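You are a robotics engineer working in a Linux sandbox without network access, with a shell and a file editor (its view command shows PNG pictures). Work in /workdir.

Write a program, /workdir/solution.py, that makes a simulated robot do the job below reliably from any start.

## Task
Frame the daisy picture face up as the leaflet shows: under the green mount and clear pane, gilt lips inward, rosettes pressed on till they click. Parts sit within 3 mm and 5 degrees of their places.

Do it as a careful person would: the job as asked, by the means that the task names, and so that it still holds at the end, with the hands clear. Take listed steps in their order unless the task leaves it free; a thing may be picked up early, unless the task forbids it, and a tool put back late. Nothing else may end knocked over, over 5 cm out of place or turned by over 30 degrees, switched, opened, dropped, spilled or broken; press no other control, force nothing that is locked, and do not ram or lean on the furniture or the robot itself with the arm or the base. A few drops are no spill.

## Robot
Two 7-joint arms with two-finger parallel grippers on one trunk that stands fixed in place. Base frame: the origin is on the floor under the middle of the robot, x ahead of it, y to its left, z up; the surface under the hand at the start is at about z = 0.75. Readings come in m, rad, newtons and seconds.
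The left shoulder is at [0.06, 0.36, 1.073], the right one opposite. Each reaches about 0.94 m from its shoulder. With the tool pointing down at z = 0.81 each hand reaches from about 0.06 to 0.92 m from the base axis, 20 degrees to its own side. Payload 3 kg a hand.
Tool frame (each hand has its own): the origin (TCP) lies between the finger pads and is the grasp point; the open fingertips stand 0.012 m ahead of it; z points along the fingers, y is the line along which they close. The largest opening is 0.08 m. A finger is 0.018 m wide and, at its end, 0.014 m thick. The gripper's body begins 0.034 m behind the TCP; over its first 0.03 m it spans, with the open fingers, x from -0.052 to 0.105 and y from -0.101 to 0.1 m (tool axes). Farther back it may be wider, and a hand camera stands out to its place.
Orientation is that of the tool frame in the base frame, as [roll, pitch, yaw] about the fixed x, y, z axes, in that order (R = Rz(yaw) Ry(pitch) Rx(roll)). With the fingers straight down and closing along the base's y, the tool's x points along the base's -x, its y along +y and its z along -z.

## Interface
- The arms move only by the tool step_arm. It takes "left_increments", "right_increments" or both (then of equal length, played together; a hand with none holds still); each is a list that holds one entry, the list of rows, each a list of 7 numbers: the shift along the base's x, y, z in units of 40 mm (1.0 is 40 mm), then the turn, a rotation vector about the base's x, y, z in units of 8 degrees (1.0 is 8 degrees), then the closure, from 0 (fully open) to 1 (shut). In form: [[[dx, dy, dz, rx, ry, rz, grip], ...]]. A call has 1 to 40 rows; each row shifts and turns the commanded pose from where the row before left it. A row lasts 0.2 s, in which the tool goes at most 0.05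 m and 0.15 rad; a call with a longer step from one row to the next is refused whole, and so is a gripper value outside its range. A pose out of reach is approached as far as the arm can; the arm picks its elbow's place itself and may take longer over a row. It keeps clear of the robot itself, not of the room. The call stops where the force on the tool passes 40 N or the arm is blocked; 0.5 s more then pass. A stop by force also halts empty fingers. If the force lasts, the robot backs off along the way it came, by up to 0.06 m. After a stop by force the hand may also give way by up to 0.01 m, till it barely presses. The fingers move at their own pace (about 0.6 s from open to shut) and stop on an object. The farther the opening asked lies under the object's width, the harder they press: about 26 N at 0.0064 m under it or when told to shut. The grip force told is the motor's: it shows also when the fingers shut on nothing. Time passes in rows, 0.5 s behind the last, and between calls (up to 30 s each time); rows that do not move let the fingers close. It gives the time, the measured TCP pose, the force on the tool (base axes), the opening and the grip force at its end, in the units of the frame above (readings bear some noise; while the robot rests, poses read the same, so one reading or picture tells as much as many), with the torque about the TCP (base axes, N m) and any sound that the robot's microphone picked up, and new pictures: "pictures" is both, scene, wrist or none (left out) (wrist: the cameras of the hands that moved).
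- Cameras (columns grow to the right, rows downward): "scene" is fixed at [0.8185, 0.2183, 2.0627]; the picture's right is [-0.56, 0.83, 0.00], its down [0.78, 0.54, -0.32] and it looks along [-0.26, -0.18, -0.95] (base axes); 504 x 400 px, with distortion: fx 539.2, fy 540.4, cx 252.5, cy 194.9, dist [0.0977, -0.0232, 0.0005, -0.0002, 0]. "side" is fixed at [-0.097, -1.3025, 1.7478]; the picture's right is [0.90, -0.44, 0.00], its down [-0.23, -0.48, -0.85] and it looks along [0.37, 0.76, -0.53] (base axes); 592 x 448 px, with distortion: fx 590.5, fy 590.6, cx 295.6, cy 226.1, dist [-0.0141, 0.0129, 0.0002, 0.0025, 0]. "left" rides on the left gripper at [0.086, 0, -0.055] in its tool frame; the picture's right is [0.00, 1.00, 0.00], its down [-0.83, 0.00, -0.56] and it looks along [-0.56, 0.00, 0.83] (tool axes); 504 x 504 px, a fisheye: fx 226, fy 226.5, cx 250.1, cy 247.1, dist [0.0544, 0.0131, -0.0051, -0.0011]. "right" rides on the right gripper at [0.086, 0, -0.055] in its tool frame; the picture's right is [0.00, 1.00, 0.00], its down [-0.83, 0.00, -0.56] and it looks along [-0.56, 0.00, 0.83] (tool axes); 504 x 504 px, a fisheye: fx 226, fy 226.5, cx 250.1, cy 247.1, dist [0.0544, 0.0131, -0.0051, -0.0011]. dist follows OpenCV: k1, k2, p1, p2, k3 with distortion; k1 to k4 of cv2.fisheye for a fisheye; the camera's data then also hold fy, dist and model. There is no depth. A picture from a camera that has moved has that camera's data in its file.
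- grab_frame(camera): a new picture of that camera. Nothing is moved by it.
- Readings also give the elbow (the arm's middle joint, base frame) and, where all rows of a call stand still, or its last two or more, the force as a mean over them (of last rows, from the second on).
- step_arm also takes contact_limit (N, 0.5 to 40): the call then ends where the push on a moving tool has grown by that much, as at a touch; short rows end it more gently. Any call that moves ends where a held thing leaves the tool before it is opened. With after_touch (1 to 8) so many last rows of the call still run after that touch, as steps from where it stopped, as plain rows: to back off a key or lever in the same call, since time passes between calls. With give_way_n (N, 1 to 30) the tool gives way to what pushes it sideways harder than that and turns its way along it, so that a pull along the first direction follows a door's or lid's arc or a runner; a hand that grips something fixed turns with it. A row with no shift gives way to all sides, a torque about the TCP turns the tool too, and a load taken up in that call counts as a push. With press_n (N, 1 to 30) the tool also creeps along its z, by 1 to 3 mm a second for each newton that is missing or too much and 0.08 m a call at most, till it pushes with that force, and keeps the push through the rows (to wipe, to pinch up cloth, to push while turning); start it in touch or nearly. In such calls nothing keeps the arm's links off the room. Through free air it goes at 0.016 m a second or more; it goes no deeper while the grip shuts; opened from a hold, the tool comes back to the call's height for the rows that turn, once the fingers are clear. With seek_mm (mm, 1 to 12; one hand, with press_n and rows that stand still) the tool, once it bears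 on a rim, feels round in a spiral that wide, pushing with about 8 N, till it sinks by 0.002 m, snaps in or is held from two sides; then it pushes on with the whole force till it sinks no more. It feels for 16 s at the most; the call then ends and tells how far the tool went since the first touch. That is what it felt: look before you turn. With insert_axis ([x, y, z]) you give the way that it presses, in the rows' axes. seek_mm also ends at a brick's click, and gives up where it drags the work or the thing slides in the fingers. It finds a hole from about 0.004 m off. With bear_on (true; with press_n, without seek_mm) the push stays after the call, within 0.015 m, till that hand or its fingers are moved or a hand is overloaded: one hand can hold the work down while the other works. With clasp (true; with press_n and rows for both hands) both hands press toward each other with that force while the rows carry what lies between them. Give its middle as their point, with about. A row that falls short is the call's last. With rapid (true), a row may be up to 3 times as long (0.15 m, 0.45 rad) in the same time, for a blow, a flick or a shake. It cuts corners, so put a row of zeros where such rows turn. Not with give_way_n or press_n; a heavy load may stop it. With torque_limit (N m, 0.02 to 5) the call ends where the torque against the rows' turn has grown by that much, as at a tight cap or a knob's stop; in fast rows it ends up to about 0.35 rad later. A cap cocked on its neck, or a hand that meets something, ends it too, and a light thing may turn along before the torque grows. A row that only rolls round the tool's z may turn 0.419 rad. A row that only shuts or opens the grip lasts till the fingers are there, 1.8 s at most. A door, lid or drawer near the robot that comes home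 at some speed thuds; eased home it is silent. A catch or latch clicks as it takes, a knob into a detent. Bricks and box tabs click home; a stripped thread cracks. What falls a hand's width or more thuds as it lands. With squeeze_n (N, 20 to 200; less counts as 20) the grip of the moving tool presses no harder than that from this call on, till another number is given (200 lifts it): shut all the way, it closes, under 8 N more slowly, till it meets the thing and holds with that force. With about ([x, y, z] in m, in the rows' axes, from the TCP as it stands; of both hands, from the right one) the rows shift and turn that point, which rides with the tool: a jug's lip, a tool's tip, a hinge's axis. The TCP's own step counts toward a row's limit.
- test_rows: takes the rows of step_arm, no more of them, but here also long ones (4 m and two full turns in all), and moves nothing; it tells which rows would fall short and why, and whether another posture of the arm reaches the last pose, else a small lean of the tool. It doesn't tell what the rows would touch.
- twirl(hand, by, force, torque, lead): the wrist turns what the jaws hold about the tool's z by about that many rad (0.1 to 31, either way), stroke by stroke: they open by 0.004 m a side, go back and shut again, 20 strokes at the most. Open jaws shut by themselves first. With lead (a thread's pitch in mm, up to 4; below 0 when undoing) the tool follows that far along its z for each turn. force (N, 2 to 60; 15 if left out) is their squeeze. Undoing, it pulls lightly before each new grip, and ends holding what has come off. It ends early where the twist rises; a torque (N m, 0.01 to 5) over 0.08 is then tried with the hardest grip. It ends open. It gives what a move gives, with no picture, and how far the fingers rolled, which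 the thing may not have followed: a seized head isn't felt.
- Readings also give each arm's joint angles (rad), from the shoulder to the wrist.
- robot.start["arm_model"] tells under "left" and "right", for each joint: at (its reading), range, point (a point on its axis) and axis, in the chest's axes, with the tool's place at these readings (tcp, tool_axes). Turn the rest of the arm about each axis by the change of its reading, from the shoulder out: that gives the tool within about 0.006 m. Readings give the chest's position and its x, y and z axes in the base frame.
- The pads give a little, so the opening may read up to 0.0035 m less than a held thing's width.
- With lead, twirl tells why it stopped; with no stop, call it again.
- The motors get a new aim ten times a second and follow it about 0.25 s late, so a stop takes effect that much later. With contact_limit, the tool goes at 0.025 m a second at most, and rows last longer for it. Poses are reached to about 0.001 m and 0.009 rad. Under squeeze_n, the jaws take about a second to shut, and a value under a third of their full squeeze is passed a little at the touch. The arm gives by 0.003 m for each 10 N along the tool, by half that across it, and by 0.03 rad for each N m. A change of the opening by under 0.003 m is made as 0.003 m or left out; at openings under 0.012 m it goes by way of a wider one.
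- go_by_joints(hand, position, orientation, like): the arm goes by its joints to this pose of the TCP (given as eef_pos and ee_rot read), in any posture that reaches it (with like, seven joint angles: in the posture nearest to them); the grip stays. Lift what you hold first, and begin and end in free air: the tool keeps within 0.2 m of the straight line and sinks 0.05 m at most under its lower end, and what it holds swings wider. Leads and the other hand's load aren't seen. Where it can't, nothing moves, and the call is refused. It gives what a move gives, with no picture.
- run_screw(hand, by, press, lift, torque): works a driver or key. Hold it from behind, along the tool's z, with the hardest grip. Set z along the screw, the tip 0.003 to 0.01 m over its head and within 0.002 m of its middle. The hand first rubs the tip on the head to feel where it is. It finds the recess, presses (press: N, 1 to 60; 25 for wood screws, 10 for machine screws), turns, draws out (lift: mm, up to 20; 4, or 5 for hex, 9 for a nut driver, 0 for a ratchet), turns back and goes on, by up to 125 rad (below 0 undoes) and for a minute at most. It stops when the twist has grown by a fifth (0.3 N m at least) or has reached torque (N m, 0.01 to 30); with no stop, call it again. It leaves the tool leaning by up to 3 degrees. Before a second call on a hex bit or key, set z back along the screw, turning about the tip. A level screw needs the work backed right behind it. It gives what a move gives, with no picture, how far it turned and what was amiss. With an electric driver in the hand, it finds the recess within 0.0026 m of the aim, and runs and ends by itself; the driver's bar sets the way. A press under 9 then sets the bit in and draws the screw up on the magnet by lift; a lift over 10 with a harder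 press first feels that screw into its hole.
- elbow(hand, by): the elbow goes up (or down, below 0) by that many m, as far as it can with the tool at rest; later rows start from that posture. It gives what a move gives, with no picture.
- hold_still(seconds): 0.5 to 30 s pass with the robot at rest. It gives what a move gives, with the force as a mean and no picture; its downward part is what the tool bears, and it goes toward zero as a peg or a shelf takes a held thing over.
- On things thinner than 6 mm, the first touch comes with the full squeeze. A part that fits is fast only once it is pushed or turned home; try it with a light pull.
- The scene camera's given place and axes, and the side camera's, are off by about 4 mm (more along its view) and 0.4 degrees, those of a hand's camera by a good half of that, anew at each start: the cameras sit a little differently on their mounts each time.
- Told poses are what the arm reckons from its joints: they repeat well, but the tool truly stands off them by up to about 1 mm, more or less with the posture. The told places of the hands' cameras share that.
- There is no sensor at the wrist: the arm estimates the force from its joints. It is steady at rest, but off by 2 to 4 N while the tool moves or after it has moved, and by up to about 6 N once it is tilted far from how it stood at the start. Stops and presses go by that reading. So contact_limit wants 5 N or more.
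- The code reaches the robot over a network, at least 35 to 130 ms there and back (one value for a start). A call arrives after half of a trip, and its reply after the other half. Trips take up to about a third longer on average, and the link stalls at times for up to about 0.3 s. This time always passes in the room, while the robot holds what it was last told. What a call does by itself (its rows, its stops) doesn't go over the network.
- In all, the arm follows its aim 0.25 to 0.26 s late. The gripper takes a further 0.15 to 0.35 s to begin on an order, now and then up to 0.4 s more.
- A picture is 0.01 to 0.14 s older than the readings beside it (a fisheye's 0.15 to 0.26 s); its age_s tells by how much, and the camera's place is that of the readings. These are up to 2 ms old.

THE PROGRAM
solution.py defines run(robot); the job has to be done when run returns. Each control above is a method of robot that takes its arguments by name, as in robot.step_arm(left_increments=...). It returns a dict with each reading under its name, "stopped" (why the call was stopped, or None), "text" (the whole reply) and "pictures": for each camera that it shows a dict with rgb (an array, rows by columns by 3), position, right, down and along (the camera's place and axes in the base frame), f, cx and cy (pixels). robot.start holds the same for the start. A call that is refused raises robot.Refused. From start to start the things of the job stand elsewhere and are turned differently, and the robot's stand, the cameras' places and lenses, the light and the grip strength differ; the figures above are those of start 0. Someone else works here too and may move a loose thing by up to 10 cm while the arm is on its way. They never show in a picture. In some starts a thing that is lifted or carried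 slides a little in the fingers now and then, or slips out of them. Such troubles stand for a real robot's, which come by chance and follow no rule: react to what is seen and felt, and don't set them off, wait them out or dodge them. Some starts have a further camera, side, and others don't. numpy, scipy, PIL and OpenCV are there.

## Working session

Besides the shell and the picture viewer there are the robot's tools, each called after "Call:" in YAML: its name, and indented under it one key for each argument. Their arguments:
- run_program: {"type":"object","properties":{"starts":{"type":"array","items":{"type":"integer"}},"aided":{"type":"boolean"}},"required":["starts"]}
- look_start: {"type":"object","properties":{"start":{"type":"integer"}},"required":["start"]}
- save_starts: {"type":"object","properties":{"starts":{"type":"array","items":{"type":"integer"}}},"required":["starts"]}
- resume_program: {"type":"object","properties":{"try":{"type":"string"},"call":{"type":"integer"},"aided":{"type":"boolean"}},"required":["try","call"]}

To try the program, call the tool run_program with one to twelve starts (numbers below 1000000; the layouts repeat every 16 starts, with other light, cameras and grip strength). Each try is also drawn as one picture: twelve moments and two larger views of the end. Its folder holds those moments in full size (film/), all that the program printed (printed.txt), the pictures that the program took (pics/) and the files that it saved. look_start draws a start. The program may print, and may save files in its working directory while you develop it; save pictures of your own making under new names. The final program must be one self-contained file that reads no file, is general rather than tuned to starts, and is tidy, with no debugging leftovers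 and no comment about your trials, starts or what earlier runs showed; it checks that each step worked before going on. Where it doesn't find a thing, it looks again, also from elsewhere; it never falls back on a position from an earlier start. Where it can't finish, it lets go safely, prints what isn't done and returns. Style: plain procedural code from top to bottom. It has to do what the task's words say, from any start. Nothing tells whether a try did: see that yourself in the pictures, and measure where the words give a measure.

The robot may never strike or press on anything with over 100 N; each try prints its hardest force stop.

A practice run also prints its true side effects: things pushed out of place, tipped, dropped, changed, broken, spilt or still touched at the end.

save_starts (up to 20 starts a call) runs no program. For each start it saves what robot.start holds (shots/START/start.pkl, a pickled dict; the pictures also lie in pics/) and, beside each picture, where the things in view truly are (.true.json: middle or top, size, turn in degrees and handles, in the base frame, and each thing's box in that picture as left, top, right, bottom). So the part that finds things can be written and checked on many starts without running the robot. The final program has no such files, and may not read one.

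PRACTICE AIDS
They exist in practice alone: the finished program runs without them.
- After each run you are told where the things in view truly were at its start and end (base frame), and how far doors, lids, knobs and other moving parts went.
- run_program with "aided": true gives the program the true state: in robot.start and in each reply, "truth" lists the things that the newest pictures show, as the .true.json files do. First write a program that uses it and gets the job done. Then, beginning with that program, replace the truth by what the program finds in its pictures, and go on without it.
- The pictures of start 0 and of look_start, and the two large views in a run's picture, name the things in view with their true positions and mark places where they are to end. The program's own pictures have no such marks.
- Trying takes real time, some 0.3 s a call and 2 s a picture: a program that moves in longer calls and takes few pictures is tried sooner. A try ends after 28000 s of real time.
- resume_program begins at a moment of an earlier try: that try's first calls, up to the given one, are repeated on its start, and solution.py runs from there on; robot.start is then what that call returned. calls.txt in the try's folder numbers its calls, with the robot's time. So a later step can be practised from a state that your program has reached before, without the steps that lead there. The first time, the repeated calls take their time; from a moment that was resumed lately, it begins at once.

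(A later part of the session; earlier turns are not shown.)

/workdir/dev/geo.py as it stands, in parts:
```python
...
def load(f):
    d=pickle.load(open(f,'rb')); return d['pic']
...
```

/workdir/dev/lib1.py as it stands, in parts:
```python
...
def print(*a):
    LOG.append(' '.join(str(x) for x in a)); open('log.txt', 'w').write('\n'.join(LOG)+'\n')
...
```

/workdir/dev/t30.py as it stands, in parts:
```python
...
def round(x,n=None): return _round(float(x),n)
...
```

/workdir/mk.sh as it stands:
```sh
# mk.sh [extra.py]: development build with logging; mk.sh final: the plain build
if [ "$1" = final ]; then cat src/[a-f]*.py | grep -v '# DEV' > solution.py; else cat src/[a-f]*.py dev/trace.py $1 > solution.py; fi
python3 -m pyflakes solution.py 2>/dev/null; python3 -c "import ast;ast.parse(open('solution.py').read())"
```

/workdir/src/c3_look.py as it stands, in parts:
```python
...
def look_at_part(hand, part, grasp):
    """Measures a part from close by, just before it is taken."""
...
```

Call:
resume_program:
  try: "044_start3"
  call: 187
  aided: true

```text
start 3: the program ran to its end; ended at 825 s after 224 calls; force stops 0; side effects: none; picture: runs/053_start3/film.png
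truly, at the start (base frame, m): frame back middle [0.525, 0.07, 0.775], turned -90.0 degrees; finished daisy picture middle [0.515, 0.268, 0.851], turned 90.0 degrees; window mount middle [0.515, 0.324, 0.851], turned -90.0 degrees; acrylic pane middle [0.515, 0.368, 0.851], turned 90.0 degrees; long frame rail middle [0.628, -0.239, 0.769], turned 20.0 degrees; long frame rail middle [0.525, -0.165, 0.769], turned -90.0 degrees; short frame rail middle [0.457, -0.152, 0.769], turned -124.0 degrees; short frame rail middle [0.361, -0.208, 0.769], turned 107.0 degrees; corner rosette middle [0.396, 0.233, 0.768], turned 26.0 degrees; corner rosette middle [0.384, -0.022, 0.768], turned -180.0 degrees; corner rosette middle [0.464, -0.067, 0.768], turned 86.0 degrees; corner rosette middle [0.347, -0.114, 0.763], turned -151.0 degrees; leaflet middle [0.772, 0.07, 0.895], turned -90.0 degrees; framing drawing board middle [0.615, 0.07, 0.773], turned -90.0 degrees
truly, at the end (base frame, m): frame back middle [0.526, 0.07, 0.775], turned -90.0 degrees; finished daisy picture middle [0.525, 0.069, 0.769], turned -90.0 degrees; window mount middle [0.525, 0.069, 0.771], turned -90.0 degrees; acrylic pane middle [0.526, 0.069, 0.773], turned -90.0 degrees; long frame rail middle [0.457, 0.07, 0.775], turned 90.0 degrees; long frame rail middle [0.594, 0.07, 0.775], turned -90.0 degrees; short frame rail middle [0.458, -0.152, 0.769], turned -125.0 degrees; short frame rail middle [0.361, -0.207, 0.769], turned 107.0 degrees; corner rosette middle [0.397, 0.233, 0.768], turned 26.0 degrees; corner rosette middle [0.385, -0.022, 0.768], turned -180.0 degrees; corner rosette middle [0.465, -0.067, 0.768], turned 86.0 degrees; corner rosette middle [0.347, -0.114, 0.763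], turned -152.0 degrees; daisy card set middle [0.64, -0.607, 0.759], turned -93.0 degrees; teal gift box left front ear middle [0.659, -0.71, 0.751], turned to 0.0 degrees (shut 90.0, open 0.0); red paint tin middle [0.74, -0.607, 0.76], turned -87.0 degrees
truly, parts that move: teal gift box left front ear turns from 90 (shut) to 0 (open) degrees: 0 at the start, 0 to 0 on the way, 0 at the end
Setback: the long rail is not where it was seen
```

```bash
cd /workdir && cut -c1-200 runs/053_start3/log.txt | head -70; cat dev/trace.py
```

```text
 364.9   follow [-0.0, -0.1, 0.0] 0.23 154
 368.0   follow [0.1, 0.3, 0.0] 0.24 139
 393.9 survey 
         long rail [102.5, -307.8, 1.0] yaw -160 lean 0 sh 0.98 
         long rail [102.9, -0.4, 1.0] yaw 89 lean 180 sh 0.85 
         short rail [-68.7, -221.2, 1.0] yaw 56 lean 0 sh 0.96 
         short rail [-164.7, -276.9, 1.0] yaw -73 lean 0 sh 0.91 
         rosette [-61.7, -136.2, -0.0] yaw 0 lean 0 sh 0.99 
         rosette [-141.5, -91.3, -0.0] yaw -0 lean 0 sh 0.98 
         rosette [-129.5, 163.6, 0.0] yaw 0 lean 0 sh 0.97 
         rosette [-178.0, -183.2, -4.8] yaw 180 lean 38 sh 0.97
 433.8 close right long rail [102.4, -307.9, 1.0] yaw -160 lean 0 sh 0.97
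 433.8 PLAN put_on right long rail (-0.069, 0, 0.007, -90) [0.0, 0.0, 7.5] 20 70
 439.6    free pick_up [-0.4, 0.4, 0.5] [0.6, -2.4, 1.1]
 443.0    free pick_up [0.2, -0.2, 0.2] [-0.7, -1.9, -0.5]
 452.2   follow [-0.1, -0.0, -0.0] -0.08 57
 452.2   held [-0.0, -0.5, 8.4] vs plan [-0.0, -0.5, 0.6] [179.8  -0.9   0. ]
 457.2    free lower_rail [-0.8, 0.3, 0.0] [0.0, -2.8, 0.5]
 462.2    free lower_rail [-0.0, 0.5, -0.1] [0.4, -2.9, 1.2]
 473.5   felt -0.1
 489.7 close left long rail [103.1, -0.5, 1.0] yaw 90 lean 180 sh 0.89
 489.7 PLAN drag left long rail None [0.0, 0.0, 19.0] 0 0
 502.6    touch slide [0.5, 0.3, 10.1] [-0.1, 1.4, -0.1]
 517.2 close left long rail [103.5, 101.2, 1.0] yaw 89 lean 180 sh 0.90
 517.2 PLAN drag left long rail None [0.0, 0.0, 19.0] -1 0
 530.0    touch slide [0.0, 0.0, 10.3] [1.5, 0.6, 2.0]
 544.5 close left long rail [104.4, 201.7, 1.0] yaw 89 lean 180 sh 0.90
 544.5 PLAN drag left long rail None [0.0, 0.0, 19.0] -1 0
 557.6    touch slide [-0.1, -0.7, 10.1] [0.8, 1.1, -0.5]
 572.9 close left long rail [104.1, 244.0, 1.0] yaw 89 lean 180 sh 0.73
 572.9 PLAN turn_over left long rail None [0.3, 30.2, 7.5] 89 0
 584.0    free pick_up [-0.4, 1.4, -0.2] [1.2, 1.1, 2.5]
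 587.4    free pick_up [0.9, -0.1, -0.2] [1.2, 1.7, -0.4]
 608.6    free turn_over [-0.3, -0.1, 0.2] [-1.7, -2.5, 1.6]
 609.8   handover [-0.3, -0.1, 0.5] 21.3 [-2.4, -2.1, 3.5]
 638.0    touch set_down [0.1, -0.7, 5.6] [-0.4, -2.4, 2.0]
 656.4 RAISE look_at_part Setback('the long rail is not where it was seen')
 669.3   follow [0.3, 0.4, -0.0] 0.64 260
 672.3   follow [0.3, 0.5, -0.0] 0.63 253
 697.5 survey 
         long rail [-76.1, 254.1, 1.0] yaw 88 lean 0 sh 0.91 
         short rail [-70.3, -221.0, 1.0] yaw 56 lean 0 sh 0.96 
         short rail [-166.9, -276.2, 1.0] yaw -73 lean 0 sh 0.91 
         rosette [-142.1, -90.7, -0.0] yaw -0 lean 0 sh 1.00 
         rosette [-62.6, -136.3, -0.0] yaw -0 lean 0 sh 1.00 
         rosette [-127.9, 164.1, 0.0] yaw 0 lean 0 sh 1.00 
         rosette [-180.1, -182.8, -5.5] yaw -180 lean 41 sh 0.98
 737.4 close left long rail [-74.6, 254.6, 1.0] yaw 88 lean 0 sh 1.00
 737.4 PLAN drag left long rail None [0.0, 0.0, 19.0] 178 0
 745.0    touch slide [0.0, -0.1, 9.9] [1.8, 3.0, -0.7]
 757.5 close left long rail [-101.8, 267.6, 1.0] yaw 87 lean 0 sh 0.97
 773.0 close right long rail [-102.5, 267.8, 1.0] yaw 87 lean 0 sh 0.93
 779.1 PLAN put_on left long rail (0.069, 0, 0.007, 90) [0.0, 0.0, 7.5] 267 3
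 786.2    free pick_up [-0.5, -0.7, 0.3] [1.2, 1.4, 0.2]
 789.9    free pick_up [0.0, -0.3, 0.0] [1.3, 1.2, -0.4]
 797.2   follow [-0.3, 0.4, 0.2] 0.42 185
 797.2   held [-0.2, 0.6, 7.1] vs plan [-0.2, 0.6, -0.2] [-179.9   -0.2   -0. ]
 802.2    free lower_rail [0.4, 0.0, 0.8] [2.5, 0.6, 1.3]
 807.0    free lower_rail [-0.4, -0.6, 0.9] [0.8, 0.2, -0.5]
 819.2   felt -0.1


# ---- development only
import pickle, sys, copy
LOG = []
def note(*a):
    LOG.append('%6.1f ' % state['reading']['clock'] + ' '.join(str(x) for x in a)); open('log.txt', 'w').write('\n'.join(LOG)+'\n')
def mm(x): return np.round(np.asarray(x)*1000, 1).tolist()
def caller(skip=('look_from', 'wrapper', 'snap', 'shift', 'move', 'comes_down')):
    f = sys._getframe(2)
    while f.f_code.co_name in skip or f.f_code.co_name.startswith(('<', 'after_')): f = f.f_back
    return f.f_code.co_name
def desc(p): return '%s %s yaw %.0f lean %.0f sh %.2f' % (p['kind'], mm(to_frame(p['p'])), heading(p['R'][:, 0]), lean(p), p.get('share', 0))
def wrap(name, before=None, after=None):
    inner = globals()[name]
    def wrapper(*a, **k):
        if before: before(*a, **k)
        try: r = inner(*a, **k)
        except Exception as e:
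            if not getattr(e, 'noted', 0): e.noted = 1; note('RAISE', name, repr(e)[:200])
            raise
        if after: after(r, *a, **k)
        return r
    globals()[name] = wrapper
_play = play
def play(hand, rows, **options):
    try: return _play(hand, rows, **options)
    finally:
        r = state['reading']
        extra = [l[:110] for l in r['text'].split('\n') if not any(l.startswith(k) for k in ('clock', 'stops so', 'left_', 'right_', 'chest', 'left joints', 'right joints')) and 'as much as was asked' not in l]
        if extra: note('   TEXT', caller(), extra)
NPIC = [0]
def snap(hand):
    state['reading'] = state['robot'].hold_still(seconds=0.5)
    r = state['robot'].grab_frame(camera=hand)
    keep = {k: copy.deepcopy(v) for k, v in state.items() if k not in ('robot', 'reading', 'debug')}
    pickle.dump(dict(pic=r['pictures'][hand], hand=hand, reading={k: v for k, v in state['reading'].items() if k not in ('pictures', 'truth')}, truth=r.get('truth'), state=keep), open('%03d_%s.pkl' % (NPIC[0], caller()), 'wb')); NPIC[0] += 1
    return make_view(hand, r['pictures'][hand])
def after_move(r, hand, *way, **k):
    if 'contact_limit' in k and caller() != 'feel_height': note('   touch' if r else '   free', caller(), mm(tool(hand)[0]-way[-1][0]), state['reading'][hand+'_contact_force'])
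wrap('move', after=after_move)
wrap('feel_height', after=lambda r, *a: note('  felt', mm(r)))
wrap('find_frame', after=lambda r, h: note('frame', h, mm(state['frame'][0]), '%.2f' % frame_yaw(), mm(state['mount'][h][:3])))
wrap('follow_frame', before=lambda *a: globals().update(F0=state['frame']), after=lambda r, *a: note('  follow', mm(state['frame'][0]-F0[0]), '%.2f' % frame_yaw(), len(state['debug'][1])))
wrap('find_racked_sheet', after=lambda r, s: note('racked', r is not None and (mm(to_frame(r[0])), round(lean({'R': r[1]}), 1))))
wrap('survey', after=lambda r: note('survey', *['\n         '+desc(p) for p in state['loose']]))
wrap('look_at_part', after=lambda r, h, p, g: note('close', h, desc(p)))
wrap('look_at_held', after=lambda r, pl: note('  held', mm(r[0]), 'vs plan', mm(r[0]-tool_axes((pl['grasp']['yaw'], 0, 0)).T@(pl['part']['p']-pl['grasp']['position'])), np.round(Rotation.from_matrix(DOWN@r[1]).as_euler('ZYX', degrees=True), 1)))
for _n in ('put_on', 'lay_down', 'drag', 'turn_over', 'press_home'):
    wrap(_n, before=lambda pl, _n=_n: note('PLAN', _n, pl['hand'], pl['part']['kind'], pl.get('seat'), mm(pl['grasp']['position']-pl['part']['p']), round(pl['grasp']['yaw']), round(wrapped(pl['turn']))))
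wrap('next_step')
wrap('run', after=lambda r, robot: note('END', still_to_do()))
def arm_follows(hand, way):
    t = state['robot'].test_rows(**{hand + '_increments': [rows_through(hand, way, 1.0, 60)]})['text']
    if 'fall short' in t: note('   refused', hand, mm(way[-1][0]), np.round(way[-1][1]), len(way), t[t.find('(') :][:90].replace('\n', ' '))
    return 'fall short' not in t
```

```bash
cd /workdir && python3 - <<'E'
import glob,pickle,numpy as np
for f in sorted(glob.glob('runs/053_start3/*look_at_part.pkl')):
    d=pickle.load(open(f,'rb')); o,R=d['state']['frame']
    t=[(np.round((np.array(t['centre'])-o)@R*1e3).tolist(),t['yaw'],t['tilt']) for t in d['truth'] or [] if 'long' in t['name'] and (np.array(t['centre'])-o)[0]>-0.2 and abs((np.array(t['centre'])-o)[0]+0.069)+abs((np.array(t['centre'])-o)[1])>0.01]
    b=[np.round((p['p']-o)@R*1e3).tolist() for p in d['state']['loose'] if 'long' in p['kind']]
    print(f[-20:],round(d['reading']['clock']),t,b)
E
```

```text
007_look_at_part.pkl 430 [([102.0, -308.0, 0.0], 20.0, 0), ([102.0, -0.0, 0.0], -91.0, 180)] [[102.0, -308.0, 1.0], [103.0, -0.0, 1.0]]
008_look_at_part.pkl 434 [([102.0, -308.0, 0.0], 20.0, 0), ([102.0, -0.0, 0.0], -91.0, 180)] [[102.0, -308.0, 1.0], [103.0, -0.0, 1.0]]
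010_look_at_part.pkl 486 [([102.0, -0.0, 0.0], -91.0, 180)] [[103.0, -1.0, 1.0]]
011_look_at_part.pkl 490 [([102.0, -0.0, 0.0], -91.0, 180)] [[103.0, -1.0, 1.0]]
012_look_at_part.pkl 513 [([102.0, 101.0, 0.0], -91.0, 180)] [[103.0, 104.0, 1.0]]
013_look_at_part.pkl 517 [([102.0, 101.0, 0.0], -91.0, 180)] [[103.0, 104.0, 1.0]]
014_look_at_part.pkl 541 [([104.0, 202.0, 0.0], -91.0, 180)] [[104.0, 206.0, 1.0]]
015_look_at_part.pkl 544 [([104.0, 202.0, 0.0], -91.0, 180)] [[104.0, 206.0, 1.0]]
016_look_at_part.pkl 569 [([104.0, 244.0, 0.0], -91.0, 180)] [[104.0, 247.0, 1.0]]
017_look_at_part.pkl 573 [([104.0, 244.0, 0.0], -91.0, 180)] [[104.0, 247.0, 1.0]]
018_look_at_part.pkl 653 [([-93.0, 229.0, 0.0], -92.0, 0)] [[-90.0, 230.0, 1.0]]
019_look_at_part.pkl 656 [([-76.0, 255.0, 0.0], -92.0, 0)] [[-90.0, 230.0, 1.0]]
027_look_at_part.pkl 735 [([-75.0, 255.0, 0.0], -92.0, 0)] [[-75.0, 255.0, 1.0]]
028_look_at_part.pkl 737 [([-75.0, 255.0, 0.0], -92.0, 0)] [[-75.0, 255.0, 1.0]]
029_look_at_part.pkl 755 [([-102.0, 268.0, 0.0], -93.0, 0)] [[-105.0, 270.0, 1.0]]
030_look_at_part.pkl 758 [([-102.0, 268.0, 0.0], -93.0, 0)] [[-105.0, 270.0, 1.0]]
031_look_at_part.pkl 770 [([-103.0, 268.0, 0.0], -93.0, 0)] [[-103.0, 267.0, 1.0]]
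032_look_at_part.pkl 773 [([-103.0, 268.0, 0.0], -93.0, 0)] [[-103.0, 267.0, 1.0]]
```

```bash
cd /workdir && cp -r src old/src_053 && sh mk.sh dev/x10.py
```

```text
(no output)
```

Call:
run_program:
  starts: [0,1,2,6,7,8,9,10]
  aided: true

```text
start 0: the program ran to its end; ended at 2514 s after 1010 calls; force stops 0; side effects: none; picture: runs/054_start0/film.png
truly, at the start (base frame, m): frame back middle [0.625, -0.03, 0.775], turned -90.0 degrees; finished daisy picture middle [0.615, 0.169, 0.851], turned 90.0 degrees; window mount middle [0.615, 0.224, 0.851], turned -90.0 degrees; acrylic pane middle [0.615, 0.269, 0.851], turned 90.0 degrees; long frame rail middle [0.68, -0.265, 0.769], turned -90.0 degrees; long frame rail middle [0.518, -0.358, 0.769], turned 176.0 degrees; short frame rail middle [0.563, -0.221, 0.769], turned -100.0 degrees; short frame rail middle [0.515, -0.265, 0.769], turned -90.0 degrees; corner rosette middle [0.446, 0.095, 0.763], turned -108.0 degrees; corner rosette middle [0.447, -0.065, 0.764], turned 141.0 degrees; corner rosette middle [0.634, -0.236, 0.768], turned 4.0 degrees; corner rosette middle [0.467, -0.182, 0.768], turned 103.0 degrees; framing drawing board middle [0.715, -0.03, 0.773], turned -90.0 degrees; leaflet middle [0.872, -0.03, 0.895], turned -90.0 degrees
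truly, at the end (base frame, m): frame back middle [0.626, -0.03, 0.775], turned -90.0 degrees; finished daisy picture middle [0.625, -0.031, 0.769], turned -90.0 degrees; window mount middle [0.625, -0.031, 0.771], turned -90.0 degrees; acrylic pane middle [0.626, -0.031, 0.773], turned -90.0 degrees; long frame rail middle [0.694, -0.031, 0.775], turned -90.0 degrees; long frame rail middle [0.557, -0.03, 0.775], turned 90.0 degrees; short frame rail middle [0.58, -0.2, 0.769], turned -106.0 degrees; short frame rail middle [0.515, -0.265, 0.769], turned -90.0 degrees; corner rosette middle [0.446, 0.095, 0.763], turned -108.0 degrees; corner rosette middle [0.447, -0.065, 0.764], turned 142.0 degrees; corner rosette middle [0.634, -0.236, 0.768], turned 4.0 degrees; corner rosette middle [0.467, -0.182, 0.768], turned 103.0 degrees
truly, parts that move: teal gift box left front ear turns from 90 (shut) to 0 (open) degrees: 0 at the start, 0 to 0 on the way, 0 at the end
Setback: the fingers met something beside the long rail
Setback: the fingers met something beside the long rail
Setback: the fingers met something beside the long rail
Setback: the fingers met something beside the long rail
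Setback: the fingers met something beside the long rail
Setback: the long rail is not where it was seen
Setback: the fingers met something beside the long rail
Setback: the fingers met something beside the long rail
Setback: the long rail is not where it was seen
Setback: there is no way to take a long rail
Setback: there is no way to take a long rail
Not put in place: short rail, short rail, rosette, rosette, rosette, rosette

start 1: the program ran to its end; ended at 2087 s after 768 calls; force stops 0; side effects: none; picture: runs/054_start1/film.png
truly, at the start (base frame, m): frame back middle [0.525, 0.02, 0.775], turned -90.0 degrees; finished daisy picture middle [0.515, 0.219, 0.851], turned 90.0 degrees; window mount middle [0.515, 0.274, 0.851], turned -90.0 degrees; acrylic pane middle [0.515, 0.319, 0.851], turned 90.0 degrees; long frame rail middle [0.649, -0.228, 0.769], turned 171.0 degrees; long frame rail middle [0.545, -0.119, 0.769], turned 4.0 degrees; short frame rail middle [0.47, -0.215, 0.769], turned -90.0 degrees; short frame rail middle [0.381, -0.194, 0.769], turned 125.0 degrees; corner rosette middle [0.365, 0.166, 0.768], turned 109.0 degrees; corner rosette middle [0.349, 0.069, 0.765], turned -86.0 degrees; corner rosette middle [0.367, -0.007, 0.768], turned -172.0 degrees; corner rosette middle [0.375, -0.075, 0.768], turned -132.0 degrees; framing drawing board middle [0.615, 0.02, 0.773], turned -90.0 degrees; leaflet middle [0.772, 0.02, 0.895], turned -90.0 degrees
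truly, at the end (base frame, m): frame back middle [0.526, 0.02, 0.775], turned -90.0 degrees; finished daisy picture middle [0.525, 0.019, 0.769], turned -90.0 degrees; window mount middle [0.525, 0.019, 0.771], turned -90.0 degrees; acrylic pane middle [0.526, 0.019, 0.773], turned -90.0 degrees; long frame rail middle [0.595, 0.02, 0.775], turned -90.0 degrees; long frame rail middle [0.48, -0.077, 0.784], turned 51.0 degrees; short frame rail middle [0.47, -0.215, 0.769], turned -90.0 degrees; short frame rail middle [0.381, -0.194, 0.769], turned 125.0 degrees; corner rosette middle [0.365, 0.166, 0.768], turned 109.0 degrees; corner rosette middle [0.349, 0.069, 0.765], turned -85.0 degrees; corner rosette middle [0.367, -0.007, 0.768], turned -172.0 degrees; corner rosette middle [0.375, -0.075, 0.768], turned -132.0 degrees; daisy card set middle [0.64, -0.657, 0.759], turned -93.0 degrees; teal gift box left front ear middle [0.659, -0.759, 0.751], turned to 0.0 degrees (shut 90.0, open 0.0)
truly, parts that move: teal gift box left front ear turns from 90 (shut) to 0 (open) degrees: 0 at the start, 0 to 0 on the way, 0 at the end
Setback: a long rail is not to be seen
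Setback: a long rail is not to be seen
Setback: a long rail is not to be seen
Setback: a long rail is not to be seen
Setback: a long rail is not to be seen
Setback: a long rail is not to be seen
Setback: a long rail is not to be seen
Setback: a long rail is not to be seen
Setback: a long rail is not to be seen
Setback: a long rail is not to be seen
Setback: a long rail is not to be seen
Setback: a long rail is not to be seen
Not put in place: long rail, short rail, short rail, rosette, rosette, rosette, rosette

start 2: the program ran to its end; ended at 1605 s after 856 calls; force stops 0; side effects: none; picture: runs/054_start2/film.png
truly, at the start (base frame, m): frame back middle [0.625, 0.07, 0.775], turned -90.0 degrees; finished daisy picture middle [0.615, 0.269, 0.851], turned 90.0 degrees; window mount middle [0.615, 0.324, 0.851], turned -90.0 degrees; acrylic pane middle [0.615, 0.369, 0.851], turned 90.0 degrees; long frame rail middle [0.758, -0.207, 0.769], turned 10.0 degrees; long frame rail middle [0.625, -0.165, 0.769], turned -90.0 degrees; short frame rail middle [0.57, -0.165, 0.769], turned -90.0 degrees; short frame rail middle [0.499, -0.224, 0.769], turned -69.0 degrees; corner rosette middle [0.496, 0.241, 0.768], turned 113.0 degrees; corner rosette middle [0.495, -0.019, 0.768], turned -104.0 degrees; corner rosette middle [0.464, 0.048, 0.768], turned 47.0 degrees; corner rosette middle [0.676, -0.108, 0.768], turned 127.0 degrees; framing drawing board middle [0.715, 0.07, 0.773], turned -90.0 degrees; leaflet middle [0.872, 0.07, 0.895], turned -90.0 degrees
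truly, at the end (base frame, m): frame back middle [0.625, 0.07, 0.775], turned -90.0 degrees; finished daisy picture middle [0.625, 0.069, 0.769], turned -90.0 degrees; window mount middle [0.624, 0.069, 0.771], turned -90.0 degrees; acrylic pane middle [0.624, 0.07, 0.773], turned -90.0 degrees; long frame rail middle [0.556, 0.07, 0.775], turned 90.0 degrees; long frame rail middle [0.694, 0.069, 0.775], turned -90.0 degrees; short frame rail middle [0.624, -0.019, 0.775], turned 180.0 degrees; short frame rail middle [0.625, 0.158, 0.775], turned 0.0 degrees; corner rosette middle [0.695, 0.159, 0.789], turned -86.0 degrees; corner rosette middle [0.555, -0.019, 0.789], turned -89.0 degrees; corner rosette middle [0.556, 0.16, 0.789], turned 62.0 degrees; corner rosette middle [0.694, -0.02, 0.789], turned 112.0 degrees
The picture is framed.

start 6: the program ran to its end; ended at 1600 s after 846 calls; force stops 0; side effects: none; picture: runs/054_start6/film.png
truly, at the start (base frame, m): frame back middle [0.525, 0.07, 0.775], turned -90.0 degrees; finished daisy picture middle [0.515, 0.269, 0.851], turned 90.0 degrees; window mount middle [0.515, 0.324, 0.851], turned -90.0 degrees; acrylic pane middle [0.515, 0.369, 0.851], turned 90.0 degrees; long frame rail middle [0.638, -0.241, 0.769], turned 76.0 degrees; long frame rail middle [0.525, -0.165, 0.769], turned -90.0 degrees; short frame rail middle [0.47, -0.165, 0.769], turned -90.0 degrees; short frame rail middle [0.415, -0.165, 0.769], turned -90.0 degrees; corner rosette middle [0.654, 0.416, 0.756], turned -40.0 degrees; corner rosette middle [0.391, 0.102, 0.768], turned -90.0 degrees; corner rosette middle [0.356, 0.029, 0.768], turned 116.0 degrees; corner rosette middle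 [0.382, -0.064, 0.768], turned -60.0 degrees; leaflet middle [0.772, 0.07, 0.895], turned -90.0 degrees; framing drawing board middle [0.615, 0.07, 0.773], turned -90.0 degrees
truly, at the end (base frame, m): frame back middle [0.523, 0.07, 0.775], turned -89.0 degrees; finished daisy picture middle [0.523, 0.07, 0.769], turned -89.0 degrees; window mount middle [0.524, 0.07, 0.771], turned -89.0 degrees; acrylic pane middle [0.523, 0.07, 0.773], turned -89.0 degrees; long frame rail middle [0.455, 0.069, 0.775], turned 91.0 degrees; long frame rail middle [0.592, 0.071, 0.775], turned -89.0 degrees; short frame rail middle [0.525, -0.019, 0.775], turned -179.0 degrees; short frame rail middle [0.522, 0.159, 0.775], turned 1.0 degrees; corner rosette middle [0.592, 0.16, 0.789], turned -73.0 degrees; corner rosette middle [0.594, -0.019, 0.789], turned -77.0 degrees; corner rosette middle [0.453, 0.158, 0.789], turned 116.0 degrees; corner rosette middle [0.455, -0.021, 0.789], turned -60.0 degrees; daisy card set middle [0.64, -0.607, 0.759], turned -93.0 degrees; teal gift box left front ear middle [0.659, -0.709, 0.751], turned to 0.0 degrees (shut 90.0, open 0.0)
truly, parts that move: teal gift box left front ear turns from 90 (shut) to 0 (open) degrees: 0 at the start, 0 to 0 on the way, 0 at the end
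Setback: the long rail is not where it was seen
The picture is framed.

start 7: the program ran to its end; ended at 1672 s after 895 calls; force stops 0; side effects: none; picture: runs/054_start7/film.png
truly, at the start (base frame, m): frame back middle [0.475, -0.03, 0.775], turned -90.0 degrees; finished daisy picture middle [0.465, 0.169, 0.851], turned 90.0 degrees; window mount middle [0.465, 0.224, 0.851], turned -90.0 degrees; acrylic pane middle [0.465, 0.269, 0.851], turned 90.0 degrees; long frame rail middle [0.585, -0.311, 0.769], turned 95.0 degrees; long frame rail middle [0.475, -0.265, 0.769], turned -90.0 degrees; short frame rail middle [0.42, -0.265, 0.769], turned -90.0 degrees; short frame rail middle [0.326, -0.27, 0.769], turned 123.0 degrees; corner rosette middle [0.508, 0.116, 0.768], turned 94.0 degrees; corner rosette middle [0.298, 0.03, 0.764], turned -90.0 degrees; corner rosette middle [0.341, -0.061, 0.768], turned -90.0 degrees; corner rosette middle [0.368, -0.358, 0.768], turned -138.0 degrees; framing drawing board middle [0.565, -0.03, 0.773], turned -90.0 degrees; leaflet middle [0.722, -0.03, 0.895], turned -90.0 degrees
truly, at the end (base frame, m): frame back middle [0.476, -0.031, 0.775], turned -90.0 degrees; finished daisy picture middle [0.475, -0.031, 0.769], turned -90.0 degrees; window mount middle [0.476, -0.031, 0.771], turned -90.0 degrees; acrylic pane middle [0.475, -0.031, 0.773], turned -90.0 degrees; long frame rail middle [0.407, -0.031, 0.775], turned 90.0 degrees; long frame rail middle [0.544, -0.03, 0.775], turned -90.0 degrees; short frame rail middle [0.476, -0.12, 0.775], turned -180.0 degrees; short frame rail middle [0.475, 0.058, 0.775], turned 0.0 degrees; corner rosette middle [0.545,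 0.059, 0.789], turned 76.0 degrees; corner rosette middle [0.406, 0.058, 0.789], turned -89.0 degrees; corner rosette middle [0.407, -0.121, 0.789], turned -74.0 degrees; corner rosette middle [0.546, -0.12, 0.789], turned -109.0 degrees; daisy card set middle [0.59, -0.707, 0.759], turned -93.0 degrees; red paint tin middle [0.69, -0.707, 0.76], turned -87.0 degrees; teal gift box left front ear middle [0.609, -0.809, 0.751], turned to 0.0 degrees (shut 90.0, open 0.0)
truly, parts that move: teal gift box left front ear turns from 90 (shut) to 0 (open) degrees: 0 at the start, 0 to 0 on the way, 0 at the end
The picture is framed.

start 8: the program ran to its end; ended at 1440 s after 774 calls; force stops 0; side effects: none; picture: runs/054_start8/film.png
truly, at the start (base frame, m): frame back middle [0.625, 0.02, 0.775], turned -90.0 degrees; finished daisy picture middle [0.615, 0.218, 0.851], turned 90.0 degrees; window mount middle [0.615, 0.274, 0.851], turned -90.0 degrees; acrylic pane middle [0.615, 0.318, 0.851], turned 90.0 degrees; long frame rail middle [0.703, -0.31, 0.769], turned 69.0 degrees; long frame rail middle [0.578, -0.116, 0.769], turned 171.0 degrees; short frame rail middle [0.57, -0.215, 0.769], turned -90.0 degrees; short frame rail middle [0.471, -0.284, 0.769], turned 106.0 degrees; corner rosette middle [0.517, 0.288, 0.768], turned -179.0 degrees; corner rosette middle [0.477, 0.078, 0.768], turned -147.0 degrees; corner rosette middle [0.459, -0.011, 0.768], turned -113.0 degrees; corner rosette middle [0.448, -0.075, 0.764], turned 2.0 degrees; leaflet middle [0.872, 0.02, 0.895], turned -90.0 degrees; framing drawing board middle [0.715, 0.02, 0.773], turned -90.0 degrees
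truly, at the end (base frame, m): frame back middle [0.626, 0.02, 0.775], turned -90.0 degrees; finished daisy picture middle [0.625, 0.019, 0.769], turned -90.0 degrees; window mount middle [0.626, 0.019, 0.771], turned -90.0 degrees; acrylic pane middle [0.625, 0.02, 0.773], turned -90.0 degrees; long frame rail middle [0.695, 0.02, 0.775], turned -90.0 degrees; long frame rail middle [0.557, 0.02, 0.775], turned 90.0 degrees; short frame rail middle [0.625, -0.069, 0.775], turned -180.0 degrees; short frame rail middle [0.626, 0.109, 0.775], turned 0.0 degrees; corner rosette middle [0.695, 0.109, 0.789], turned 166.0 degrees; corner rosette middle [0.556, 0.11, 0.789], turned -145.0 degrees; corner rosette middle [0.556, -0.069, 0.789], turned 18.0 degrees; corner rosette middle [0.695, -0.07, 0.789], turned -28.0 degrees
Setback: the rosette is not where it was seen
The picture is framed.

start 9: the program ran to its end; ended at 1429 s after 745 calls; force stops 0; side effects: none; picture: runs/054_start9/film.png
truly, at the start (base frame, m): frame back middle [0.475, -0.08, 0.775], turned -90.0 degrees; finished daisy picture middle [0.465, 0.119, 0.851], turned 90.0 degrees; window mount middle [0.465, 0.174, 0.851], turned -90.0 degrees; acrylic pane middle [0.465, 0.219, 0.851], turned 90.0 degrees; long frame rail middle [0.6, -0.362, 0.769], turned 174.0 degrees; long frame rail middle [0.475, -0.315, 0.769], turned -90.0 degrees; short frame rail middle [0.338, -0.4, 0.769], turned -96.0 degrees; short frame rail middle [0.34, -0.261, 0.769], turned -84.0 degrees; corner rosette middle [0.307, 0.105, 0.768], turned -38.0 degrees; corner rosette middle [0.311, -0.059, 0.768], turned -117.0 degrees; corner rosette middle [0.365, -0.159, 0.768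], turned 78.0 degrees; corner rosette middle [0.415, -0.29, 0.768], turned 116.0 degrees; framing drawing board middle [0.565, -0.08, 0.773], turned -90.0 degrees; leaflet middle [0.722, -0.08, 0.895], turned -90.0 degrees
truly, at the end (base frame, m): frame back middle [0.475, -0.08, 0.775], turned -89.0 degrees; finished daisy picture middle [0.475, -0.081, 0.769], turned -89.0 degrees; window mount middle [0.475, -0.08, 0.771], turned -89.0 degrees; acrylic pane middle [0.475, -0.08, 0.773], turned -89.0 degrees; long frame rail middle [0.406, -0.08, 0.775], turned 91.0 degrees; long frame rail middle [0.544, -0.079, 0.775], turned -89.0 degrees; short frame rail middle [0.475, 0.009, 0.775], turned 0.0 degrees; short frame rail middle [0.476, -0.169, 0.775], turned -180.0 degrees; corner rosette middle [0.544, 0.01, 0.789], turned -23.0 degrees; corner rosette middle [0.405, 0.009, 0.789], turned -102.0 degrees; corner rosette middle [0.407, -0.17, 0.789], turned 101.0 degrees; corner rosette middle [0.546, -0.169, 0.789], turned 135.0 degrees; daisy card set middle [0.59, -0.757, 0.759], turned -93.0 degrees
The picture is framed.

start 10: the program ran to its end; ended at 1777 s after 936 calls; force stops 0; side effects: none; picture: runs/054_start10/film.png
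truly, at the start (base frame, m): frame back middle [0.625, 0.02, 0.775], turned -90.0 degrees; finished daisy picture middle [0.615, 0.219, 0.851], turned 90.0 degrees; window mount middle [0.615, 0.274, 0.851], turned -90.0 degrees; acrylic pane middle [0.615, 0.319, 0.851], turned 90.0 degrees; long frame rail middle [0.727, -0.206, 0.769], turned 89.0 degrees; long frame rail middle [0.625, -0.215, 0.769], turned -90.0 degrees; short frame rail middle [0.459, -0.215, 0.769], turned 76.0 degrees; short frame rail middle [0.554, -0.224, 0.769], turned 47.0 degrees; corner rosette middle [0.625, 0.389, 0.756], turned -14.0 degrees; corner rosette middle [0.491, 0.052, 0.768], turned -90.0 degrees; corner rosette middle [0.491, -0.011, 0.768], turned -90.0 degrees; corner rosette middle [0.487, -0.125, 0.768], turned -111.0 degrees; framing drawing board middle [0.715, 0.02, 0.773], turned -90.0 degrees; leaflet middle [0.872, 0.02, 0.895], turned -90.0 degrees
truly, at the end (base frame, m): frame back middle [0.625, 0.02, 0.775], turned -89.0 degrees; finished daisy picture middle [0.624, 0.019, 0.769], turned -89.0 degrees; window mount middle [0.624, 0.019, 0.771], turned -90.0 degrees; acrylic pane middle [0.624, 0.021, 0.773], turned -90.0 degrees; long frame rail middle [0.556, 0.019, 0.775], turned 91.0 degrees; long frame rail middle [0.694, 0.02, 0.775], turned -89.0 degrees; short frame rail middle [0.626, -0.069, 0.775], turned -180.0 degrees; short frame rail middle [0.624, 0.109, 0.775], turned 1.0 degrees; corner rosette middle [0.693, 0.11, 0.789], turned 1.0 degrees; corner rosette middle [0.554, 0.109, 0.789], turned -88.0 degrees; corner rosette middle [0.695, -0.069, 0.789], turned -21.0 degrees; corner rosette middle [0.556, -0.07, 0.789], turned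 -110.0 degrees
Setback: the fingers did not shut on the rosette
Setback: the fingers did not shut on the rosette
Setback: the fingers did not shut on the rosette
The picture is framed.
```

```bash
cd /workdir && grep -v "follow\|short rail \[\|rosette \[\|free " runs/054_start0/log.txt | cut -c1-170 | awk '$1>230 || $1=="long"' | head -90; echo; grep -v "follow\|short rail \[\|rosette \[\|free " runs/054_start1/log.txt | cut -c1-170 | grep -A4 DROPPED; cat dev/t36.py
```

```text
 244.2   sheet in hand 0.84 [0.8, -0.7, 0.2] [0.  0.  0.3] [0.8, -0.5, -0.7]
 277.7   felt -0.7
 285.7   felt -0.7
 289.8   twist 0.0 1.00
 289.8   twist -0.1 1.00
 318.8 survey 
         long rail [53.3, -234.4, 1.0] yaw 90 lean 0 sh 0.99 
         long rail [-108.8, -327.1, 1.0] yaw -4 lean 0 sh 0.99 
 355.0 close right long rail [53.1, -234.1, 1.0] yaw 90 lean 0 sh 0.97
 355.0 PLAN put_on right long rail (0.069, 0, 0.007, 90) [0.0, -10.1, 7.5] 90 0
 372.2 DROPPED long rail at [ 19. -11.  46.] -> (array([ 16., -64.,  13.]), -93.0, 0)
 372.2 RAISE move Setback('dropped')
 412.0 survey 
         long rail [-108.5, -327.1, 1.0] yaw -4 lean 0 sh 0.99 
         long rail [16.7, -64.4, 13.2] yaw 87 lean 0 sh 0.87 
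 441.6 close right long rail [17.0, -64.4, 12.9] yaw 87 lean 0 sh 0.90
 441.6 PLAN put_on right long rail (0.069, 0, 0.007, 90) [0.0, 0.0, 7.6] 87 3
 455.5   held [-0.5, -0.7, 6.8] vs plan [-0.5, -0.7, 0.0] [0.  0.4 0. ]
 477.6   felt 0.0
 487.6 close right long rail [-108.7, -326.5, 1.0] yaw -4 lean 0 sh 0.96
 487.6 PLAN put_on right long rail (-0.069, 0, 0.007, -90) [0.0, 0.0, 7.5] 176 -86
 504.2 DROPPED long rail at [ -87. -150.   47.] -> (array([ -94., -171.,   12.]), 136.0, 38)
 504.2 RAISE move Setback('dropped')
 616.2 survey 
         long rail [-92.3, -172.0, 10.9] yaw -44 lean 38 sh 0.62 
 655.8 close left long rail [-92.5, -171.7, 11.7] yaw -44 lean 39 sh 0.63
 655.8 PLAN lay_down left long rail None [29.0, -28.0, -4.2] -44 164
 668.9    touch pick_up [0.4, 0.6, 12.0] [-1.4, -0.5, 0.7]
 668.9 RAISE lay_down Setback('the fingers met something beside the long rail')
 776.1 survey 
         long rail [-93.6, -171.6, 10.8] yaw -44 lean 36 sh 0.60 
 815.6 close left long rail [-94.0, -171.3, 11.5] yaw -44 lean 38 sh 0.67
 815.6 PLAN lay_down left long rail None [28.9, -28.1, -4.0] 136 164
 833.7    touch pick_up [0.1, -0.9, 12.3] [-0.4, 0.0, 2.4]
 833.7 RAISE lay_down Setback('the fingers met something beside the long rail')
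 943.0 survey 
         long rail [-95.5, -171.4, 10.6] yaw -44 lean 37 sh 0.64 
 982.3 close left long rail [-95.9, -171.5, 11.6] yaw -44 lean 37 sh 0.70
 982.3 PLAN lay_down left long rail None [36.1, -35.2, -4.1] -44 164
 996.0    touch pick_up [0.9, -0.3, 12.0] [-1.1, -0.3, 1.4]
 996.0 RAISE lay_down Setback('the fingers met something beside the long rail')
1103.8 survey 
         long rail [-95.8, -171.4, 10.6] yaw -44 lean 35 sh 0.64 
1147.8 close right long rail [-97.1, -170.8, 11.7] yaw -44 lean 39 sh 0.61
1147.8 PLAN lay_down right long rail None [36.1, -35.2, -4.2] -44 164
1161.8    touch pick_up [0.7, -0.1, 12.8] [0.2, 2.0, 0.3]
1161.8 RAISE lay_down Setback('the fingers met something beside the long rail')
1267.9 survey 
         long rail [-97.6, -170.3, 10.6] yaw -44 lean 36 sh 0.64 
1310.6 close right long rail [-98.8, -169.9, 11.9] yaw -44 lean 37 sh 0.66
1310.6 PLAN lay_down right long rail None [36.0, -35.3, -4.4] -44 45
1323.9    touch pick_up [0.1, -0.7, 12.7] [-0.6, 1.0, -1.8]
1323.9 RAISE lay_down Setback('the fingers met something beside the long rail')
1430.8 survey 
         long rail [-98.7, -169.2, 10.7] yaw -44 lean 36 sh 0.61 
1473.7 RAISE look_at_part Setback('the long rail is not where it was seen')
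1589.9 survey 
         long rail [-98.7, -169.4, 10.4] yaw -44 lean 38 sh 0.66 
1633.8 close right long rail [-99.7, -169.2, 12.3] yaw -45 lean 40 sh 0.61
1633.8 PLAN lay_down right long rail None [35.9, -35.3, -4.8] 135 45
1647.3    touch pick_up [0.7, 1.1, 12.7] [-0.5, -0.1, -0.5]
1647.3 RAISE lay_down Setback('the fingers met something beside the long rail')
1753.7 survey 
         long rail [-99.8, -168.4, 10.5] yaw -44 lean 36 sh 0.63 
1798.4 close right long rail [-100.8, -168.4, 12.1] yaw -45 lean 41 sh 0.60
1798.4 PLAN lay_down right long rail None [35.9, -35.4, -4.6] 135 45
1812.1    touch pick_up [-0.1, -0.1, 12.3] [-0.1, 1.8, -0.2]
1812.1 RAISE lay_down Setback('the fingers met something beside the long rail')
1920.3 survey 
         long rail [-100.3, -168.1, 10.6] yaw -45 lean 37 sh 0.64 
1959.4 close left long rail [-100.5, -168.4, 11.1] yaw -45 lean 36 sh 0.68
1959.4 PLAN lay_down left long rail None [-21.5, 21.3, 8.4] -45 45
1981.1    touch set_down [-0.1, -0.9, 6.9] [-1.3, -0.9, 2.5]
1990.6 RAISE look_at_part Setback('the long rail is not where it was seen')
2104.5 survey 
         long rail [204.3, -714.5, -11.0] yaw 92 lean 180 sh 0.61 
2104.5 RAISE next_step Setback('there is no way to take a long rail')
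2239.7 survey 
         long rail [204.1, -714.5, -11.0] yaw 92 lean 180 sh 0.63 
2239.7 RAISE next_step Setback('there is no way to take a long rail')
2308.7 survey 
         long rail [-48.2, -149.8, 19.6] yaw 1 lean 43 sh 0.53 
2354.4 close left long rail [-48.5, -151.1, 21.8] yaw 1 lean 85 sh 0.69
2354.4 PLAN lay_down left long rail None [0.0, 0.0, 2.4] 1 -91
2378.1    touch set_down [0.2, 0.0, 7.9] [-1.5, -0.2, 0.0]
2387.6 close left long rail [-128.6, 8.9, 7.2] yaw -90 lean 85 sh 0.77
2387.6 PLAN lay_down left long rail None [0.0, 0.0, 2.8] -90 0
2407.4    touch set_down [0.9, 0.1, 7.3] [-0.9, -0.7, 0.1]
2416.8 close left long rail [-128.2, 10.4, 6.8] yaw -90 lean 85 sh 0.76
2416.8 PLAN drag left long rail None [5.9, 0.1, 23.6] 0 0

 362.9 DROPPED long rail at [  20. -175.   47.] -> (array([  19., -139.,    0.]), 4.0, 0)
 362.9 RAISE move Setback('dropped')
 401.8 survey 
         long rail [50.0, -209.3, 1.0] yaw -9 lean 0 sh 0.98 
         long rail [18.5, -138.1, 1.0] yaw -176 lean 0 sh 0.92 
--
 504.5 DROPPED long rail at [-24. -47.  47.] -> (array([-46., -97.,  15.]), 51.0, 90)
 504.5 RAISE move Setback('dropped')
 610.1 survey 
 610.1 RAISE next_step Setback('a long rail is not to be seen')
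 739.7 survey 
# t36.py RUN x y half PIC...: plan views about a frame point
exec(open('dev/t30.py').read().split("if __name__")[0])
run,x,y,h=sys.argv[1],*(float(a)/1e3 for a in sys.argv[2:5]); ims=[]
for n in sys.argv[5:]:
    v=load_group(glob.glob('runs/%s/%03d_*.pkl'%(run,int(n))))[0]
    G=grid(from_frame([x,y,BOARD]),state['frame'][1],(h,h),h/250); u,w,_=pixels(v,G)
    im=cv2.remap(np.ascontiguousarray(v['picture']['rgb'][:,:,::-1]),u.astype(np.float32),w.astype(np.float32),cv2.INTER_CUBIC); im=(255*(im/255.)**0.7).astype(np.uint8)
    for gx in np.arange(-0.3,0.4,0.05):
        for gy in np.arange(-0.4,0.45,0.05):
            c=(int(250+(gy-y)/h*250),int(250+(gx-x)/h*250)); cv2.circle(im,c,2,(0,0,255),-1); cv2.putText(im,'%d,%d'%(np.round(gx*1e3),np.round(gy*1e3)),c,0,0.33,(255,0,0))
    cv2.putText(im,v['fn'].split('/')[-1],(2,12),0,0.45,(0,255,255)); ims.append(im)
ims+=[ims[0]*0]*(-len(ims)%3)
cv2.imwrite('/tmp/a.png',np.vstack([np.hstack(ims[i:i+3]) for i in range(0,len(ims),3)]))
```

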